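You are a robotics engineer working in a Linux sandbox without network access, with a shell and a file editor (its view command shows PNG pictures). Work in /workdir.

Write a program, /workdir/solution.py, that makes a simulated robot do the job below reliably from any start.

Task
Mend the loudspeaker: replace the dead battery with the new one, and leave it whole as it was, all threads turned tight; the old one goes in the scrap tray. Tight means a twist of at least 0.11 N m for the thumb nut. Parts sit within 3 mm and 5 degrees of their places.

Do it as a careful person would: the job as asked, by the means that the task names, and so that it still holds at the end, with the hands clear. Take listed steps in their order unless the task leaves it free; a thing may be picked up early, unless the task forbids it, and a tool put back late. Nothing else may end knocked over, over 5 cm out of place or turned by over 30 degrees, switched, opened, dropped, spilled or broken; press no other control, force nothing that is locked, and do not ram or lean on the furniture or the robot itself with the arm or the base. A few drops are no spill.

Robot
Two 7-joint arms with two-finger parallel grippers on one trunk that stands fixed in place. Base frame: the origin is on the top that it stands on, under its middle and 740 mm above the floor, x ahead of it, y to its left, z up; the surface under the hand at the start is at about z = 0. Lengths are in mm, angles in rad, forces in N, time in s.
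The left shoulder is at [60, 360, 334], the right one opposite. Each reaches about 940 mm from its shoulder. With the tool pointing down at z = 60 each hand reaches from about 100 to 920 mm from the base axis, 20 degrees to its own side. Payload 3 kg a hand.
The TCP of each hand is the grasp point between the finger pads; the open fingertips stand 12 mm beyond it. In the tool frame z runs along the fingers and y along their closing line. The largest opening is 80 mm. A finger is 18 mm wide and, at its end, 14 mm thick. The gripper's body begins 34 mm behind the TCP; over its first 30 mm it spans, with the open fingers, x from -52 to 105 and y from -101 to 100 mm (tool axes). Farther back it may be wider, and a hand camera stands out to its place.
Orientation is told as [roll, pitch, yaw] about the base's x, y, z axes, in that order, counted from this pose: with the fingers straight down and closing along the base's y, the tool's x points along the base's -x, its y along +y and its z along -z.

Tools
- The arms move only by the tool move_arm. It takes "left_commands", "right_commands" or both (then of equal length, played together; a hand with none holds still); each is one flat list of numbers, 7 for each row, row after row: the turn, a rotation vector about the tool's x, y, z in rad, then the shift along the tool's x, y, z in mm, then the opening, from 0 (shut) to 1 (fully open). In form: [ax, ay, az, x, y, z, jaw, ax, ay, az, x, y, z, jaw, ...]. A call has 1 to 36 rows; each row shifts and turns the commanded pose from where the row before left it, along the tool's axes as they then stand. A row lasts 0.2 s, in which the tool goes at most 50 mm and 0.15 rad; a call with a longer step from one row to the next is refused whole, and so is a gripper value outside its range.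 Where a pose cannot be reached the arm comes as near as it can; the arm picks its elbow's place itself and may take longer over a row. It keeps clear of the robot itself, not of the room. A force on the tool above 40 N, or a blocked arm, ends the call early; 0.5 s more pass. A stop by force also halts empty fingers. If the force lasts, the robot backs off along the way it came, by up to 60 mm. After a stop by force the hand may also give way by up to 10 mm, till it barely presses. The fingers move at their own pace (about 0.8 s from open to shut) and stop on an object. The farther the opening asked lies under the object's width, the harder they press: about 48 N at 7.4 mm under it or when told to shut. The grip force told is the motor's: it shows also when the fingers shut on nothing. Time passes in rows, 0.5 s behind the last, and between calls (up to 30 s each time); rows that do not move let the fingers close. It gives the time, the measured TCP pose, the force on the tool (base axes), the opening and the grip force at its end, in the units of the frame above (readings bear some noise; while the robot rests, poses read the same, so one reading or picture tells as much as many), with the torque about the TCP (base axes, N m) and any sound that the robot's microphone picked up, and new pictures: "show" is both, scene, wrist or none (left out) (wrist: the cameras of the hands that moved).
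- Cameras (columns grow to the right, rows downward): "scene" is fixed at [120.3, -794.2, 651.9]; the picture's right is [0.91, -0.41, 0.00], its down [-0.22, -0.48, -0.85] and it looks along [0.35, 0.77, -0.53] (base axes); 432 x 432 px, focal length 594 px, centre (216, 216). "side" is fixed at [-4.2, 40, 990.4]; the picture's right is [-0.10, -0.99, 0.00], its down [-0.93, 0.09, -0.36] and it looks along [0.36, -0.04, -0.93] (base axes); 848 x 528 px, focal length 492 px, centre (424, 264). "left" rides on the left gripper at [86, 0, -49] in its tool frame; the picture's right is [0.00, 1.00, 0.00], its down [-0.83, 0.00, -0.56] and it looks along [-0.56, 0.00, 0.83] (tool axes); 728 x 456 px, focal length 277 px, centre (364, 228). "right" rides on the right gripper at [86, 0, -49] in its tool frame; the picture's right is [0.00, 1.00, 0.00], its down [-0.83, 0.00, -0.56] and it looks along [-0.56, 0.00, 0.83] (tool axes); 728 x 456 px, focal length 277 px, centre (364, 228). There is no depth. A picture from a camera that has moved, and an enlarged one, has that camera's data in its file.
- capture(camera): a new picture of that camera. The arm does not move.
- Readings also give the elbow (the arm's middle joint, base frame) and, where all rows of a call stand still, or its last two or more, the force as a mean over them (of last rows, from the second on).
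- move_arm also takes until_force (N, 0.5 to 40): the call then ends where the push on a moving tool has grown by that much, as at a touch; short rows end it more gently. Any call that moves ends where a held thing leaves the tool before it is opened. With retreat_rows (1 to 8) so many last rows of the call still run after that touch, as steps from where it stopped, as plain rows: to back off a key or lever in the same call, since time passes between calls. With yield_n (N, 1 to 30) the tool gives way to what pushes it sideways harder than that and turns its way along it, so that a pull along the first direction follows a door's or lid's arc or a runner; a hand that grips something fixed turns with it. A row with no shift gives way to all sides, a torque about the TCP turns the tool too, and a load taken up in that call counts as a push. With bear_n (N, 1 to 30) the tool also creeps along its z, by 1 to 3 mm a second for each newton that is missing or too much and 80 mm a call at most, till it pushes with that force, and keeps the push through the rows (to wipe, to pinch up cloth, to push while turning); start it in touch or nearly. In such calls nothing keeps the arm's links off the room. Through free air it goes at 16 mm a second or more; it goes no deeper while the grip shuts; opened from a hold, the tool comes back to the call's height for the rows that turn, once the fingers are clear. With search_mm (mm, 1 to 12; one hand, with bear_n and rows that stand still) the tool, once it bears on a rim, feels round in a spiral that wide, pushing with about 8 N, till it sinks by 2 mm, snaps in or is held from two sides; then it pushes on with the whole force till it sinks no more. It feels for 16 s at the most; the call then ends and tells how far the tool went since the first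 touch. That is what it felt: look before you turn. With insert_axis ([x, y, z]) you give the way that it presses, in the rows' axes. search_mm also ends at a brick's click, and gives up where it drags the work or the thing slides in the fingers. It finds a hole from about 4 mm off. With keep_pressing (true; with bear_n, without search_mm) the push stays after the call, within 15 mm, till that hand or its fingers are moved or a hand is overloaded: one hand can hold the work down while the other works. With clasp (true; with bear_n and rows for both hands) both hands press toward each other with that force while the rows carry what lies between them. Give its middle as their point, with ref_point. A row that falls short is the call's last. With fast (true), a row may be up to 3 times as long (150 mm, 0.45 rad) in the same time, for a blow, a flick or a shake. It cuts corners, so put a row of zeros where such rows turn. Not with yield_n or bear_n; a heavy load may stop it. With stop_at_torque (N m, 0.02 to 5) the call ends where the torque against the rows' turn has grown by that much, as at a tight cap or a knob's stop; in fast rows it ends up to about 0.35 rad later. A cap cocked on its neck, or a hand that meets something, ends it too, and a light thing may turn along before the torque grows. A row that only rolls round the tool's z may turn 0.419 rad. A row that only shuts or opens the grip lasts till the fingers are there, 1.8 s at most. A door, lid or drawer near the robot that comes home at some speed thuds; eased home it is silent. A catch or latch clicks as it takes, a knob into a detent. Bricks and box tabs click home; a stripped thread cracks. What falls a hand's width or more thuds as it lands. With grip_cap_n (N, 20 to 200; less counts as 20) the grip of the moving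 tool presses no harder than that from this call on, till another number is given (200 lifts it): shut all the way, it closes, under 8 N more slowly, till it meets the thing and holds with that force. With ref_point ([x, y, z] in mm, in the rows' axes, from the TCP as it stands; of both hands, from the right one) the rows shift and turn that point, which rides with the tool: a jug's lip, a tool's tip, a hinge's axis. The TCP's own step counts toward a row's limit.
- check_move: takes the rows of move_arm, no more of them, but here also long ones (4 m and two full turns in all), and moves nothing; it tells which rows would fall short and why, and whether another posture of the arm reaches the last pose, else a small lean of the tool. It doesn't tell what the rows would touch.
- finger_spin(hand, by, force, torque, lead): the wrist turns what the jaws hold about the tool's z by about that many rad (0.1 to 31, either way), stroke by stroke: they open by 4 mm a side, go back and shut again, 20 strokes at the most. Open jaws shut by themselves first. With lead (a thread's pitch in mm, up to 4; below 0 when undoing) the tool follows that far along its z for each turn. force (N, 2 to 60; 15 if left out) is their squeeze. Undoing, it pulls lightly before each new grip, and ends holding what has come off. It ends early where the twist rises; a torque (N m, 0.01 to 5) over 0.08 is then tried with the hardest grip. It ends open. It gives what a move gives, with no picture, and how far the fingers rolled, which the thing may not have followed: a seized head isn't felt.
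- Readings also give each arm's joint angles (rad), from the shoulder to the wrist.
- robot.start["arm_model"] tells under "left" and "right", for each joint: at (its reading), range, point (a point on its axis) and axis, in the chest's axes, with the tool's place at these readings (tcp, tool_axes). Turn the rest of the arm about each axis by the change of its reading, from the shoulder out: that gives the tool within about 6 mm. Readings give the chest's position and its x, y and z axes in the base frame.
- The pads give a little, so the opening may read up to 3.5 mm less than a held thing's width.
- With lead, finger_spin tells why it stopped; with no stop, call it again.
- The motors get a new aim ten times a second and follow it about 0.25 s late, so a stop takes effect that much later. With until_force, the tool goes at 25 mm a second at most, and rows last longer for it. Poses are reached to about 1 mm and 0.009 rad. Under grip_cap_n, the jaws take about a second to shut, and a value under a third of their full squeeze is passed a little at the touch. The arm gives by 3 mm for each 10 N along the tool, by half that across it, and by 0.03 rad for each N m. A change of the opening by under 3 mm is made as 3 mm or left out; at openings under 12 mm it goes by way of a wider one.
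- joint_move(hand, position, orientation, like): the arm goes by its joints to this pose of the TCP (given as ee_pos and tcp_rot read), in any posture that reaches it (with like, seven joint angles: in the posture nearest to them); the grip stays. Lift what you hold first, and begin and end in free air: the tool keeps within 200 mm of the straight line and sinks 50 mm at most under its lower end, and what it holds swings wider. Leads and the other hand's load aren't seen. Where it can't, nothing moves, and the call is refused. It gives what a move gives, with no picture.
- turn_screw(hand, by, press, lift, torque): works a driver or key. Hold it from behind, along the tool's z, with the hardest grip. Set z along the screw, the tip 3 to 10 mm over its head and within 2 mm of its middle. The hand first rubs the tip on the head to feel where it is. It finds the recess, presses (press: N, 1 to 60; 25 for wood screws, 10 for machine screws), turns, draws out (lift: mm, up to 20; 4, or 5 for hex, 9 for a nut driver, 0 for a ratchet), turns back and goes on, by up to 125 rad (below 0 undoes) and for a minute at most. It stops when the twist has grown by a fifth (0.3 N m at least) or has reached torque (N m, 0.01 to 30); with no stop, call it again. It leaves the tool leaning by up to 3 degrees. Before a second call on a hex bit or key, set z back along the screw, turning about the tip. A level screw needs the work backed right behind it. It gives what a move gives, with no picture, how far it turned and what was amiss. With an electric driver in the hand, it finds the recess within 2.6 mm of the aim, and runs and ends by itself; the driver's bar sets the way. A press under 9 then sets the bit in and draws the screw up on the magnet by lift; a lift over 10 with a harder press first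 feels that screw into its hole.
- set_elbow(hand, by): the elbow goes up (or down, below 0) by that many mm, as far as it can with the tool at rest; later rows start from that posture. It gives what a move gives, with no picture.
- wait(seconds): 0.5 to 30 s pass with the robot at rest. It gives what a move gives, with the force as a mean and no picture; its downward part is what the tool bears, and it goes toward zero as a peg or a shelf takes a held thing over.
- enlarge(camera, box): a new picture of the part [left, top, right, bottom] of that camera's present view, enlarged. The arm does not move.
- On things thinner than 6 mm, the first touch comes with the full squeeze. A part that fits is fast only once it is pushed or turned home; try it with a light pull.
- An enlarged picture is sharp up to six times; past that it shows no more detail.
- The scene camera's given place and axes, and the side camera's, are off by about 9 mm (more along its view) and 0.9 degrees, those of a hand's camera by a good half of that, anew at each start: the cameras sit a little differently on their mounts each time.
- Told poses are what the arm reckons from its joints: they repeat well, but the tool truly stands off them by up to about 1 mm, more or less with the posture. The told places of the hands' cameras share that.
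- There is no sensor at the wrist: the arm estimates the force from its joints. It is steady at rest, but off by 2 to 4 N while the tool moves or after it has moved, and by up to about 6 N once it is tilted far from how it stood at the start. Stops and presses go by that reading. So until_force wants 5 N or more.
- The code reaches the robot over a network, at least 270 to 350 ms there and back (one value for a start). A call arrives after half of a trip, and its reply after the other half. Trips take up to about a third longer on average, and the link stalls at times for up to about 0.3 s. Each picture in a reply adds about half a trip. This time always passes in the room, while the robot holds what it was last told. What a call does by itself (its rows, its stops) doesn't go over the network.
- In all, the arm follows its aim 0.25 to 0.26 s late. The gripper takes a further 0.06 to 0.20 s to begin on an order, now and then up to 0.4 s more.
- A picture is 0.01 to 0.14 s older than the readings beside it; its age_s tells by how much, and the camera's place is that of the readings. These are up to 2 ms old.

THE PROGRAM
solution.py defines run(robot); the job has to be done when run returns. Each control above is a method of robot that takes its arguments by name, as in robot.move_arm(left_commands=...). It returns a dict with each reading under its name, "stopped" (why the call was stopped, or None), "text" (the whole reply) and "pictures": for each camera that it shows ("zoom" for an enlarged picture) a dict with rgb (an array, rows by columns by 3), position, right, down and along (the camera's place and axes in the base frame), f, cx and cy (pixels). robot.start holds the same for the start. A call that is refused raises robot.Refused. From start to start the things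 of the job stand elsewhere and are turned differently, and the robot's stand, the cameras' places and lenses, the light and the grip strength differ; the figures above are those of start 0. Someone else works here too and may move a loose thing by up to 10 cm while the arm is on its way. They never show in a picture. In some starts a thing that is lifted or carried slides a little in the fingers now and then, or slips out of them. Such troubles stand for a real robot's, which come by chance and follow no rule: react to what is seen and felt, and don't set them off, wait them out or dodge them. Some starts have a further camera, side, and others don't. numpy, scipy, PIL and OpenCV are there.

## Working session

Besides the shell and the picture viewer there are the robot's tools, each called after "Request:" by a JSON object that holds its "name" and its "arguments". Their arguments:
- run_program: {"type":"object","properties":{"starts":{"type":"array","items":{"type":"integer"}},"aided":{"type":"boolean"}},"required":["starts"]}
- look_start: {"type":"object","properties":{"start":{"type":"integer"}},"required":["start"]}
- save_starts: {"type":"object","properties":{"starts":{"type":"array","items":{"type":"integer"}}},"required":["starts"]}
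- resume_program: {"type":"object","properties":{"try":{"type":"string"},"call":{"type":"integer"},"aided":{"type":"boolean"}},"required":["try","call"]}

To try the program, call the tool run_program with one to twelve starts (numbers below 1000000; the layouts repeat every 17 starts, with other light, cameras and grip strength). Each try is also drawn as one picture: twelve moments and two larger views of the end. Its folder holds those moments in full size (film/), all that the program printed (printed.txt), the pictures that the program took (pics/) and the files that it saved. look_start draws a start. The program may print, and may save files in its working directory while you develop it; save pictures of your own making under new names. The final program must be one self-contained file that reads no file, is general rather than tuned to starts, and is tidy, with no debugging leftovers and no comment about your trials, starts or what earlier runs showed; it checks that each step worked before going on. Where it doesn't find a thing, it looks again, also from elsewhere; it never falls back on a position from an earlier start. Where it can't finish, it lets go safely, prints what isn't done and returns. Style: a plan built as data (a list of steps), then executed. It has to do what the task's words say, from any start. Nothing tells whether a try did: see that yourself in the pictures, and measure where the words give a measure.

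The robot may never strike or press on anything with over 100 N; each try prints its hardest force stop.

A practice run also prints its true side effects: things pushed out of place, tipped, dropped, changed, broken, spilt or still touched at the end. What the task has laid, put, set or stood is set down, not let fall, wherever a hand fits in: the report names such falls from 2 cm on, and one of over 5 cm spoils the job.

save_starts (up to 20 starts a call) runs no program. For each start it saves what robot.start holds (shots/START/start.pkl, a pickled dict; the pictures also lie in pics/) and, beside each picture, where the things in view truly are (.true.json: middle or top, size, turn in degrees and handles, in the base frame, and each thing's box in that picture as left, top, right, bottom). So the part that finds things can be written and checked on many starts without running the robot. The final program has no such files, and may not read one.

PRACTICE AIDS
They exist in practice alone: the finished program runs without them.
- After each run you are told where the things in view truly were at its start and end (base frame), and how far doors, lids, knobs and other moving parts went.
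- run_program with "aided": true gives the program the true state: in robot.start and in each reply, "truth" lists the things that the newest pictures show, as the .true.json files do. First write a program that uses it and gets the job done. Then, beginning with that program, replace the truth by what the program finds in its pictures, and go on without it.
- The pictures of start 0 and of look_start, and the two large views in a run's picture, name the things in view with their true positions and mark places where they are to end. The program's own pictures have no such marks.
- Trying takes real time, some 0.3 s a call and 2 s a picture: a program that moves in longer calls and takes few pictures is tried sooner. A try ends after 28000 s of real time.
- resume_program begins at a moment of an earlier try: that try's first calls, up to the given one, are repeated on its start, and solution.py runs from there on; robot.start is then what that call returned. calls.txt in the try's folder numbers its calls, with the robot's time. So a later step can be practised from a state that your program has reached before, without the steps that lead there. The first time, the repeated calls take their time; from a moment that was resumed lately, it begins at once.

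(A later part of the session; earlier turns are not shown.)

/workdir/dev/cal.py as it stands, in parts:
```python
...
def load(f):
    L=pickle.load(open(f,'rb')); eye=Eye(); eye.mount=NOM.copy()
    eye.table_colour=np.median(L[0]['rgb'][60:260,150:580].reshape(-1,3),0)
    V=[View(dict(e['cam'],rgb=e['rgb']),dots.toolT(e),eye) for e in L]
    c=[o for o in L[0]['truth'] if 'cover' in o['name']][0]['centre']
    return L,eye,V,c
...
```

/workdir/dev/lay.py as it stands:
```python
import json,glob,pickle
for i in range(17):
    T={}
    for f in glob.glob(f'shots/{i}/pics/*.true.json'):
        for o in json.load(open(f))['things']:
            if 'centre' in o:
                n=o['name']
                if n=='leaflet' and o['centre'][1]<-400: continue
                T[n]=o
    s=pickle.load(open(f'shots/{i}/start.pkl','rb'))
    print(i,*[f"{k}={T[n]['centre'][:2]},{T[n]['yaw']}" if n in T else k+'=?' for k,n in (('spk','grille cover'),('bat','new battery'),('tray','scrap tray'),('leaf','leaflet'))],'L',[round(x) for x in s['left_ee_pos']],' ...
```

```bash
cd /workdir && ls runs | tail -5 && ls runs/022* && cut -c1-230 runs/022*/out.txt | head -120
```

```text
020_start33
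020_start38
020_start40
021_start0
022_start0
calls.txt
film
film.png
log.pkl
out.txt
pics
printed.txt
solution.py
== lift the hands clear
#1 t5 fold_away (251.0 470.2 699.3 | 28.6 t0.3) d[1.0, 0.2, -0.7] F[0.7, -1.0, 0.1] Tz-0.18 w80.0
#2 t6 fold_away (537.9 -304.2 379.8 | 0.0 t0.1) d[-0.1, 0.3, -0.2] F[0.3, -0.8, -0.2] Tz0.02 w80.0
== find the speaker and map the bench
#3 t11 map_bench>find_speaker>look_from>look (300.0 -58.2 379.8 | 90.1 t17.2) d[0.0, -0.2, -0.2] F[0.3, -3.9, 0.8] Tz-0.02 w80.0
#4 t14 map_bench>look_from>look (312.9 35.8 134.9 | 89.9 t0.3) d[0.3, -0.5, -0.1] F[-0.1, -0.9, -0.1] Tz-0.09 w80.0
#5 t18 map_bench>look (312.8 36.7 134.7 | 179.8 t0.2) d[0.2, 0.4, -0.3] F[1.3, -1.9, -0.8] Tz-0.12 w80.0
#6 t24 map_bench>look (313.4 36.0 134.5 | -0.3 t0.2) d[0.8, -0.3, -0.5] F[0.7, 0.2, 0.2] Tz0.00 w80.0
#7 t26 map_bench>look (312.6 -34.1 134.6 | -0.2 t0.3) d[0.2, -0.4, -0.4] F[0.1, 1.0, 1.7] Tz-0.01 w80.0
#8 t30 map_bench>look_from>look (280.2 -9.7 380.1 | -0.2 t17.0) d[0.3, 0.1, 0.1] F[0.4, -0.5, 0.0] Tz-0.03 w80.0
#9 t37 map_bench>look_from>look (518.5 -70.3 379.5 | -179.9 t0.1) d[0.6, -0.5, -0.5] F[-0.2, 0.8, 0.3] Tz-0.05 w80.0
     spot v5 scrap tray (365.7 -154.5 -0.0 | 76.8 t0.0)
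     spot v5 new battery (200.9 -104.8 -0.0 | 118.5 t0.0)
== take off the cover
#10 t44 remove>survey>look_from>look (303.3 -88.0 380.8 | 90.1 t17.3) d[0.4, -0.2, 0.8] F[-0.2, -1.1, 1.0] Tz-0.02 w80.0
     spot v7 scrap tray (368.4 -154.5 -0.0 | 76.9 t0.0)
     spot v7 new battery (200.5 -103.8 -0.0 | 118.9 t0.0)
#11 t48 remove>take_out>inspect_speaker>look_from>look (317.3 30.9 105.5 | 90.1 t0.2) d[-0.6, 0.7, 0.5] F[-0.1, -1.7, -0.8] Tz0.04 w80.0
     fit v8 cover (317.9 30.2 19.0 | -90.0 t0.0) -> (317.9 30.2 19.0 | -90.0 t0.0) a0.86 TRUE [318.0, 30.0] -90.0 0 z19.0
#12 t52 remove>take_out>grasp (318.4 30.9 45.5 | 90.1 t0.2) d[0.5, 0.7, 0.5] F[-0.6, -1.0, -1.1] Tz0.04 w68.0
#13 t54 remove>take_out>grasp>look (318.2 30.8 45.2 | 89.7 t0.3) d[0.3, 0.6, 0.2] F[-0.9, -0.7, -0.5] Tz0.03 w57.4
     fit v9 cover (317.9 30.2 19.0 | -90.0 t0.0) -> (318.1 30.5 19.0 | -89.9 t0.0) a0.47 TRUE [318.0, 30.0] -90.0 0 z19.0
     fit v9 cover (318.1 30.5 19.0 | -89.9 t0.0) -> (318.1 30.4 18.9 | -90.0 t0.2) a0.47 TRUE [318.0, 30.0] -90.0 0 z19.0
#14 t56 remove>unclip (318.8 30.7 45.3 | 89.6 t0.4) d[-13.1, 0.5, 0.3] F[-1.9, 0.4, -0.5] Tz0.06 w57.4 stopped in row 6 (right hand): the force on the tool changed by as much as was asked; the commanded pose now lies on the row's 
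#15 t58 remove>unclip (318.4 30.6 46.4 | 89.6 t0.2) d[-0.4, -0.1, 0.1] F[-1.1, 0.2, -1.7] Tz0.01 w57.4
#16 t59 remove>unclip (318.3 30.5 47.6 | 89.6 t0.1) d[-0.5, -0.2, 0.3] F[-1.1, 0.2, -4.3] Tz-0.04 w57.4
#17 t60 remove>unclip (317.8 31.0 45.5 | 90.0 t0.3) d[-0.1, 0.8, 0.5] F[-1.6, -0.6, -0.6] Tz-0.02 w57.4
#18 t63 remove>unclip (318.3 31.0 45.4 | 89.9 t0.2) d[-13.6, 0.8, 0.4] F[-4.0, 0.7, -1.9] Tz-0.11 w57.4 stopped in row 8 (right hand): the force on the tool changed by as much as was asked; the commanded pose now lies on the row's
#19 t64 remove>unclip (318.0 30.8 45.4 | 90.0 t0.1) d[-0.3, -0.2, -1.0] F[-4.0, 1.3, -4.1] Tz-0.23 w57.4
#20 t65 remove>unclip (317.9 30.6 45.8 | 90.1 t0.1) d[-0.4, -0.4, -1.6] F[-4.0, 1.4, -6.2] Tz-0.22 w57.4
#21 t66 remove>unclip (317.9 30.3 46.9 | 90.0 t0.1) d[-0.4, -0.7, -1.5] F[-4.5, 1.2, -6.6] Tz-0.25 w57.4
#22 t67 remove>unclip (318.8 29.8 49.0 | 90.2 t0.2) d[0.5, -1.2, -0.4] F[-1.5, -0.2, -5.3] Tz-0.20 w57.4
#23 t68 remove>unclip (318.0 30.3 47.5 | 90.1 t0.8) d[0.1, 0.1, 2.5] F[-2.4, 1.5, 3.4] Tz-0.20 w57.4
#24 t72 remove>unclip (318.1 30.3 47.2 | 90.0 t0.4) d[-13.8, 0.1, 2.2] F[-4.5, 0.1, 1.5] Tz-0.10 w57.4 stopped in row 10 (right hand): the force on the tool changed by as much as was asked; the commanded pose now lies on the row's
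#25 t72 remove>unclip (318.0 30.3 47.2 | 90.1 t0.4) d[-0.1, 0.0, -1.0] F[-3.4, 2.5, 1.5] Tz-0.22 w57.4
#26 t74 remove>unclip (317.9 30.2 47.4 | 90.2 t0.3) d[-0.2, -0.1, -1.8] F[-2.9, 2.6, -0.3] Tz-0.22 w57.4
#27 t75 remove>unclip (318.1 30.1 47.7 | 90.1 t0.7) d[0.0, -0.2, -2.5] F[-4.9, 1.9, -2.1] Tz-0.16 w57.4
#28 t76 remove>unclip (318.2 30.1 47.5 | 90.1 t0.6) d[0.3, -0.1, 2.5] F[-6.4, 1.0, 7.7] Tz-0.16 w57.4
#29 t78 remove>unclip>let_go (318.1 30.2 47.4 | 90.1 t0.6) d[0.2, 0.0, 2.4] F[-1.5, -0.5, -1.8] Tz-0.11 w67.4
While trying to take off the cover: the cover did not come off.
#30 t84 remove>survey>look_from>look (301.1 -90.5 375.6 | 90.3 t17.1) d[-1.8, -2.7, -4.4] F[-0.5, -0.9, 0.3] Tz0.08 w80.0
     spot v10 scrap tray (367.8 -153.7 -0.0 | 77.3 t0.0)
     spot v10 new battery (200.9 -103.0 -0.0 | 118.9 t0.0)
#31 t88 remove>take_out>inspect_speaker>look_from>look (317.8 30.0 103.3 | 90.3 t0.4) d[-0.1, -0.2, -1.7] F[-0.2, -0.5, -0.6] Tz-0.08 w80.0
     fit v11 cover (317.9 30.2 19.0 | -90.0 t0.0) -> (318.2 30.4 19.0 | -89.8 t0.0) a0.85 TRUE [318.0, 30.0] -90.0 0 z19.0
#32 t92 remove>take_out>grasp (318.4 30.8 43.8 | 90.2 t0.4) d[0.2, 0.4, -1.2] F[-0.7, -1.1, -0.3] Tz0.10 w68.0
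#33 t94 remove>take_out>grasp>look (318.3 30.7 43.9 | 90.2 t0.4) d[0.1, 0.3, -1.1] F[-0.7, -1.2, -0.4] Tz0.08 w57.4
     fit v12 cover (318.2 30.4 19.0 | -89.8 t0.0) -> (317.8 30.6 19.0 | -89.4 t0.0) a0.35 TRUE [318.0, 30.0] -90.0 0 z19.0
     fit v12 cover (317.8 30.6 19.0 | -89.4 t0.0) -> (318.2 30.4 18.7 | -89.8 t0.4) a0.41 TRUE [318.0, 30.0] -90.0 0 z19.0
#34 t97 remove>unclip (318.6 30.7 44.0 | 90.1 t0.4) d[-13.6, 0.2, -1.0] F[-1.5, -0.6, 0.2] Tz0.06 w57.4 stopped in row 5 (right hand): the force on the tool changed by as much as was asked; the commanded pose now lies on the row's
#35 t98 remove>unclip (318.5 30.4 45.1 | 90.2 t0.3) d[-0.1, -0.3, 0.1] F[-0.4, -1.1, -0.4] Tz0.04 w57.4
#36 t100 remove>unclip (318.6 30.2 46.0 | 90.2 t0.3) d[0.0, -0.5, 0.0] F[-0.5, -1.6, -3.8] Tz0.00 w57.4
#37 t100 remove>unclip (318.3 30.4 47.0 | 90.2 t0.3) d[-0.3, -0.3, 0.0] F[-0.3, -1.7, -3.9] Tz0.00 w57.4
#38 t102 remove>unclip (318.7 30.3 47.9 | 90.2 t0.3) d[0.1, -0.4, -0.1] F[-0.1, -1.6, -3.5] Tz-0.01 w57.4
#39 t103 remove>unclip (318.4 30.6 45.1 | 90.1 t0.2) d[0.2, 0.2, 0.1] F[-1.0, -0.5, -3.1] Tz0.10 w57.4
#40 t106 remove>unclip (319.1 30.6 44.7 | 90.1 t0.6) d[-13.1, 0.1, -0.3] F[-1.9, -2.0, -2.3] Tz-0.02 w57.4 stopped in row 8 (right hand): the force on the tool changed by as much as was asked; the commanded pose now lies on the ro
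#41 t106 remove>unclip (319.0 30.5 45.9 | 90.1 t0.4) d[-0.1, -0.1, 0.2] F[-2.9, -1.0, -5.5] Tz-0.05 w57.4
#42 t108 remove>unclip (319.0 30.4 46.2 | 90.0 t0.5) d[-0.1, -0.2, -0.5] F[-3.3, -0.7, -5.9] Tz-0.03 w57.4
#43 t108 remove>unclip (319.9 30.2 48.3 | 90.1 t0.2) d[0.8, -0.4, 0.6] F[-1.4, -1.5, -4.7] Tz-0.05 w57.4
#44 t110 remove>unclip (318.3 30.7 45.7 | 90.1 t0.4) d[0.1, 0.3, 0.7] F[-1.2, -1.1, -4.2] Tz-0.10 w57.4
#45 t113 remove>unclip (318.8 30.9 45.2 | 90.1 t0.4) d[-13.4, 0.4, 0.2] F[-3.0, -0.1, -4.5] Tz-0.08 w57.4 stopped in row 10 (right hand): the force on the tool changed by as much as was asked; the commanded pose now lies on the ro
#46 t114 remove>unclip (318.5 30.5 45.6 | 90.1 t0.3) d[-0.3, -0.4, -0.6] F[-2.7, 0.7, -5.1] Tz-0.07 w57.4
#47 t115 remove>unclip (319.5 30.2 47.6 | 90.2 t0.6) d[0.7, -0.7, 0.4] F[-0.4, -0.4, -5.1] Tz0.06 w57.4
#48 t116 remove>unclip (318.5 30.1 46.6 | 90.2 t0.7) d[0.3, -0.3, 1.6] F[-1.0, 1.1, -1.8] Tz-0.03 w57.4
#49 t118 remove>unclip>let_go (318.8 29.8 45.5 | 90.2 t0.6) d[0.6, -0.6, 0.5] F[0.4, -0.1, -1.2] Tz0.03 w67.4
While trying to take off the cover: the cover did not come off.
#50 t123 remove>survey>look_from>look (299.4 -87.8 379.8 | 90.0 t17.3) d[-3.8, -0.2, -0.2] F[-1.6, -1.4, -1.8] Tz-0.01 w80.0
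     spot v13 scrap tray (366.4 -154.2 0.0 | 76.7 t0.0)
     spot v13 new battery (200.4 -104.0 -0.0 | 118.9 t0.0)
#51 t128 remove>take_out>inspect_speaker>look_from>look (318.1 30.3 104.5 | 89.9 t0.2) d[-0.1, -0.1, -0.5] F[-0.8, -0.7, 0.7] Tz0.11 w80.0
     fit v14 cover (318.2 30.4 19.0 | -89.8 t0.0) -> (317.7 30.7 19.0 | -90.2 t0.0) a0.85 TRUE [318.0, 30.0] -90.0 0 z19.0
#52 t132 remove>take_out>grasp (317.5 30.7 45.1 | 89.9 t0.2) d[-0.2, -0.0, 0.1] F[0.1, 0.8, -0.3] Tz0.02 w68.0
#53 t134 remove>take_out>grasp>look (317.8 30.6 45.3 | 89.9 t0.2) d[0.1, -0.1, 0.3] F[0.0, 0.8, -0.4] Tz0.03 w57.4
     fit v15 cover (317.7 30.7 19.0 | -90.2 t0.0) -> (317.8 30.5 19.0 | -90.6 t0.0) a0.34 TRUE [318.0, 30.0] -90.0 0 z19.0
     fit v15 cover (317.8 30.5 19.0 | -90.6 t0.0) -> (317.8 30.5 19.0 | -90.2 t0.4) a0.47 TRUE [318.0, 30.0] -90.0 0 z19.0
#54 t136 remove>unclip (318.5 30.3 45.0 | 90.0 t0.2) d[-13.2, -0.4, 0.0] F[-1.6, 0.1, -0.4] Tz0.00 w57.4 stopped in row 5 (right hand): the force on the tool changed by as much as was asked; the commanded pose now lies on the row'
#55 t138 remove>unclip (318.4 30.7 45.7 | 90.0 t0.2) d[-0.1, 0.4, -0.3] F[-1.7, -0.4, -2.8] Tz-0.02 w57.4
#56 t139 remove>unclip (318.4 30.8 46.9 | 90.0 t0.1) d[-0.1, 0.5, -0.1] F[-1.5, -0.1, -2.9] Tz-0.02 w57.4
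#57 t140 remove>unclip (318.3 30.6 47.9 | 89.9 t0.2) d[-0.2, 0.3, -0.1] F[-1.1, 0.2, -4.6] Tz-0.11 w57.4
#58 t141 remove>unclip (318.3 30.5 45.4 | 89.9 t0.2) d[0.6, -0.2, 0.4] F[-0.7, 0.1, -3.1] Tz-0.10 w57.4
#59 t144 remove>unclip (318.8 30.6 45.5 | 90.1 t0.2) d[-12.9, -0.1, 0.5] F[-3.4, -0.8, -1.3] Tz-0.14 w57.4 stopped in row 8 (right hand): the force on the tool changed by as much as was asked; the commanded pose now lies on the ro
#60 t144 remove>unclip (318.4 30.8 45.6 | 89.9 t0.3) d[-0.4, 0.2, -0.9] F[-3.7, -2.5, -1.2] Tz0.00 w57.4
#61 t146 remove>unclip (318.0 31.3 46.0 | 89.8 t0.4) d[-0.8, 0.7, -1.5] F[-3.0, -1.8, -3.9] Tz-0.01 w57.4
#62 t147 remove>unclip (318.5 30.8 47.5 | 89.9 t0.3) d[-0.3, 0.2, -1.0] F[-2.9, -0.5, -4.2] Tz-0.02 w57.4
#63 t148 remove>unclip (318.4 31.0 47.9 | 89.8 t0.4) d[-0.4, 0.4, -1.6] F[-2.6, -2.0, -4.7] Tz-0.02 w57.4
#64 t149 remove>unclip (318.0 30.8 45.1 | 89.7 t0.2) d[0.3, 0.1, 0.1] F[-2.1, -1.3, -2.6] Tz-0.05 w57.4
#65 t152 remove>unclip (318.7 30.6 45.4 | 89.9 t0.2) d[-13.0, -0.1, 0.4] F[-4.3, -3.6, 0.4] Tz0.20 w57.4 stopped in row 10 (right hand): the force on the tool changed by as much as was asked; the commanded pose now lies on the row
#66 t153 remove>unclip (318.3 30.9 45.4 | 89.9 t0.2) d[-0.4, 0.3, -1.0] F[-3.0, -2.9, -2.9] Tz0.20 w57.4
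#67 t154 remove>unclip (318.5 30.9 45.7 | 90.0 t0.4) d[-0.2, 0.3, -1.7] F[-3.4, -1.5, -4.9] Tz0.21 w57.4
#68 t155 remove>unclip (318.3 31.0 46.9 | 89.8 t0.6) d[-0.4, 0.4, -1.5] F[-2.3, -2.5, -5.6] Tz0.04 w57.4
#69 t157 remove>unclip (318.7 30.3 47.7 | 89.6 t0.3) d[0.0, -0.3, -1.7] F[0.2, -0.7, -1.4] Tz0.01 w57.4 heard: pop
#70 t158 remove>unclip (318.1 30.8 49.0 | 89.6 t0.4) d[0.4, 0.1, -1.0] F[0.3, -0.4, -1.7] Tz-0.05 w57.4
#71 t162 remove>lay_aside>lower>look_from>look (204.4 36.1 79.1 | 89.9 t0.5) d[-0.6, 1.0, -2.2] F[1.3, -0.8, 0.1] Tz-0.03 w57.4
     fit v16 cover (204.5 35.9 52.8 | -90.2 t0.7) -> (204.4 35.9 52.8 | -90.1 t0.7) a0.49 TRUE [204.0, 36.0] -90.0 0 z53.0
#72 t167 remove>lay_aside>lower (205.0 35.6 26.0 | 89.9 t0.4) d[-0.0, 0.6, 4.7] F[-1.1, 1.4, -1.0] Tz0.02 w57.4 stopped in row 22 (right hand): the force on the tool changed by as much as was asked; the commanded pose now lies on 
     gap -0.3
#73 t168 remove>lay_aside>let_go (204.9 35.6 25.9 | 89.9 t0.4) d[-0.1, 0.0, -0.1] F[-1.1, 1.6, -0.9] Tz0.01 w67.4
#74 t171 remove>lay_aside>look (205.6 36.5 85.7 | 89.9 t0.3) d[0.6, 0.9, -0.3] F[0.4, 0.6, 0.1] Tz-0.03 w67.4
     fit v17 cover (205.1 35.6 0.0 | -90.4 t0.0) -> (205.0 35.8 -0.0 | -90.2 t0.0) a0.87 TRUE [205.0, 35.0] -90.0 0 z0.0
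== unscrew the right nut
#75 t176 remove>survey>look_from>look (303.2 -86.6 380.8 | 90.2 t17.3) d[0.5, 0.7, 0.8] F[-0.8, -2.2, -0.5] Tz0.03 w80.0
     spot v18 scrap tray (368.4 -154.1 -0.0 | 76.5 t0.0)
     spot v18 new battery (200.9 -103.4 -0.0 | 119.0 t0.0)
     spot v18 cover (205.9 35.3 -0.0 | -90.1 t0.0)
#76 t181 remove>unscrew>inspect_speaker>look_from>look (317.7 30.4 111.6 | 89.8 t0.1) d[-0.0, -0.3, -0.2] F[-0.1, 1.1, 0.8] Tz-0.01 w80.0
     fit v19 driver plate (317.7 30.7 30.8 | -90.2 t0.0) -> (318.3 30.6 30.8 | -90.0 t0.0) a0.92 TRUE [318.0, 30.0] -90.0 0 z31.0
#77 t186 remove>unscrew>look_from>look (318.6 -27.6 91.2 | -34.5 t0.3) d[0.3, -0.2, 0.2] F[0.3, -1.4, -1.9] Tz0.15 w27.4
#78 t189 remove>unscrew (318.8 -27.6 60.9 | -34.8 t0.1) d[0.5, -0.2, -0.1] F[0.9, -2.8, -1.1] Tz0.07 w27.4
#79 t190 remove>unscrew>stroke (318.7 -27.6 61.1 | -34.8 t0.0) d[0.4, -0.2, 0.1] F[0.8, -2.8, -1.1] Tz0.08 w27.4
#80 t191 remove>unscrew>stroke (318.7 -27.6 61.0 | -34.8 t0.1) d[0.4, -0.2, 0.0] F[0.7, -2.8, -1.1] Tz0.08 w27.4
#81 t195 remove>unscrew>stroke (318.2 -27.8 61.5 | -130.6 t0.1) d[-0.1, -0.4, -0.1] F[0.2, 0.3, 4.0] Tz0.07 w17.0
#82 t199 remove>unscrew>stroke (318.5 -27.1 60.5 | -35.1 t0.1) d[0.2, 0.3, -1.1] F[2.2, -2.3, -0.6] Tz0.00 w26.9
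#83 t200 remove>unscrew>stroke (318.4 -27.2 60.5 | -34.5 t0.1) d[0.1, 0.2, -1.1] F[2.0, -2.0, -0.3] Tz0.00 w26.9
#84 t204 remove>unscrew>stroke (317.8 -27.2 62.1 | -130.7 t0.1) d[-0.5, 0.2, -0.1] F[0.0, -0.3, 3.0] Tz-0.05 w16.3
#85 t207 remove>unscrew>stroke (318.5 -27.2 61.7 | -35.1 t0.1) d[0.2, 0.2, -0.5] F[-0.8, -1.7, -1.6] Tz0.06 w27.4
#86 t208 remove>unscrew>stroke (318.6 -27.4 61.5 | -34.0 t0.1) d[0.3, 0.0, -0.7] F[-0.9, -0.9, -0.9] Tz0.00 w27.4
#87 t212 remove>unscrew>stroke (318.3 -27.7 62.0 | -130.4 t0.1) d[0.0, -0.3, -0.8] F[-0.6, -0.2, -0.2] Tz0.03 w16.3
#88 t216 remove>unscrew>stroke (318.5 -27.7 61.3 | -34.5 t0.2) d[0.2, -0.3, -1.5] F[-0.6, 0.4, -0.2] Tz0.08 w27.4
#89 t217 remove>unscrew>stroke (318.1 -27.6 62.3 | -34.0 t0.2) d[-0.2, -0.2, -0.5] F[-0.3, 0.5, -0.5] Tz-0.01 w27.4
#90 t220 remove>unscrew>stroke (317.6 -27.4 62.7 | -130.4 t0.2) d[-0.7, 0.0, -0.6] F[0.1, 0.3, -0.5] Tz-0.05 w16.8
```

View /workdir/start0/pics/000_side.png

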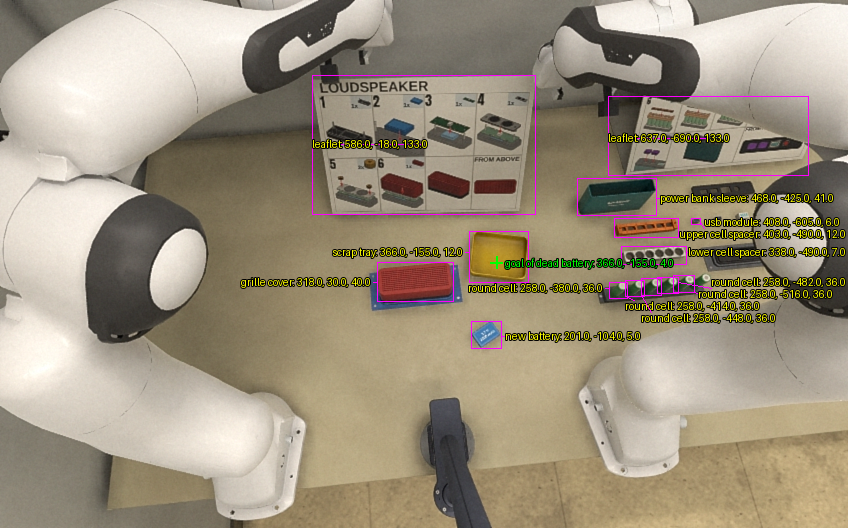

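```bash
cd /workdir && python dev/lay.py; python -c "
import pickle;s=pickle.load(open('shots/0/start.pkl','rb'));import pprint;pprint.pprint(s['arm_model']['right'],width=200)"
```

```text
0 spk=[318.0, 30.0],-90.0 bat=[201.0, -104.0],-62.0 tray=[366.0, -155.0],77.0 leaf=[586.0, -18.0],-95.0 L [620, 129, 350] R [568, -304, 280] [0.0, 0.0, 0.0]
1 spk=[268.0, 80.0],-90.0 bat=[153.0, 117.0],-145.0 tray=? leaf=[509.0, 50.0],-84.0 L [498, 255, 272] R [600, -110, 350] [0.0, 0.0, 0.0]
2 spk=[318.0, 80.0],-90.0 bat=[222.0, -42.0],-56.0 tray=[383.0, -162.0],-107.0 leaf=[613.0, 176.0],-96.0 L [585, 337, 269] R [552, -166, 333] [0.0, 0.0, 0.0]
3 spk=[318.0, 130.0],-90.0 bat=[352.0, -41.0],-27.0 tray=[374.0, -181.0],-77.0 leaf=[583.0, 198.0],-93.0 L [539, 359, 319] R [501, -166, 300] [0.002, 0.0, 0.002]
4 spk=[318.0, 130.0],-90.0 bat=[405.0, -39.0],-126.0 tray=[258.0, -100.0],-125.0 leaf=[576.0, 37.0],-83.0 L [538, 282, 266] R [600, -140, 274] [0.0, 0.0, 0.0]
5 spk=[318.0, 230.0],-90.0 bat=[151.0, 48.0],158.0 tray=[264.0, -37.0],-3.0 leaf=[561.0, 303.0],-95.0 L [436, 491, 351] R [616, 57, 254] [0.0, 0.0, 0.0]
6 spk=[268.0, 130.0],-90.0 bat=[353.0, 155.0],175.0 tray=[257.0, -97.0],76.0 leaf=[535.0, 140.0],-93.0 L [516, 430, 273] R [525, -39, 286] [0.0, -0.002, 0.002]
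7 spk=[268.0, 80.0],-90.0 bat=[355.0, 6.0],64.0 tray=[324.0, -130.0],73.0 leaf=[514.0, 119.0],-93.0 L [589, 272, 336] R [553, -190, 264] [0.0, 0.0, 0.0]
8 spk=[318.0, 30.0],-90.0 bat=[226.0, 200.0],66.0 tray=[381.0, -280.0],-87.0 leaf=[523.0, 60.0],-88.0 L [546, 272, 318] R [498, -210, 277] [0.0, 0.002, 0.0]
9 spk=[318.0, 130.0],-90.0 bat=[414.0, 163.0],44.0 tray=[429.0, -93.0],-12.0 leaf=[570.0, 249.0],-87.0 L [514, 321, 252] R [505, -122, 313] [0.0, 0.0, 0.002]
10 spk=[318.0, 230.0],-90.0 bat=[425.0, 267.0],-113.0 tray=[400.0, -23.0],10.0 leaf=[601.0, 309.0],-92.0 L [377, 556, 250] R [559, 36, 246] [0.0, 0.0, -0.002]
11 spk=[318.0, 130.0],-90.0 bat=[398.0, 24.0],-154.0 tray=? leaf=[571.0, 18.0],-86.0 L [511, 344, 317] R [654, -191, 274] [0.0, -0.002, 0.0]
12 spk=[318.0, 180.0],-90.0 bat=[181.0, 147.0],-159.0 tray=[273.0, -94.0],8.0 leaf=[512.0, 181.0],-98.0 L [429, 521, 351] R [485, -17, 335] [0.0, 0.0, 0.001]
13 spk=[318.0, 130.0],-90.0 bat=[270.0, -116.0],-110.0 tray=[431.0, -51.0],-106.0 leaf=[625.0, 15.0],-89.0 L [568, 358, 250] R [564, -171, 244] [0.0, 0.0, 0.0]
14 spk=[268.0, 80.0],-90.0 bat=[154.0, -5.0],170.0 tray=[327.0, -200.0],-59.0 leaf=[500.0, 153.0],-69.0 L [490, 181, 339] R [535, -255, 350] [0.0, 0.0, 0.0]
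15 spk=[318.0, 130.0],-90.0 bat=[242.0, 40.0],-98.0 tray=[217.0, -89.0],-59.0 leaf=[536.0, 142.0],-80.0 L [505, 443, 249] R [532, -60, 247] [0.0, 0.0, 0.0]
16 spk=[268.0, 230.0],-90.0 bat=[398.0, 226.0],51.0 tray=[275.0, -2.0],69.0 leaf=[549.0, 303.0],-88.0 L [436, 492, 270] R [576, 70, 324] [0.0, 0.0, 0.002]
{'at': [0.07051, -0.04835, 0.03805, 2.26788, 0.00227, 0.92153, 0.10664],
 'axis': [[0.0, 0.0, 1.0], [-0.0704, 0.9975, 0.0], [-0.0482, -0.0034, 0.9988], [-0.1083, 0.9941, -0.0018], [0.7922, 0.0852, -0.6043], [-0.1069, 0.9943, 0.0], [0.0005, 0.0, -1.0]],
 'point': [[60.0, -360.0, 0.0], [60.0, -360.0, 0.0], [44.8, -361.1, 315.7], [126.7, -352.1, 319.6], [480.5, -313.9, 153.3], [480.5, -313.9, 153.3], [568.0, -304.5, 46.4]],
 'range': [[-2.86234, 2.86234], [-1.72788, 1.72788], [-2.86234, 2.86234], [0.10472, 3.03687], [-2.86234, 2.86234], [-0.57596, 3.12414], [-3.64774, 2.07694]],
 'slides': [False, False, False, False, False, False, False],
 'tcp': [568.0, -304.5, -53.6],
 'tool_axes': [[-1.0, -0.0004, -0.0005], [-0.0004, 1.0, 0.0], [0.0005, 0.0, -1.0]]}
```

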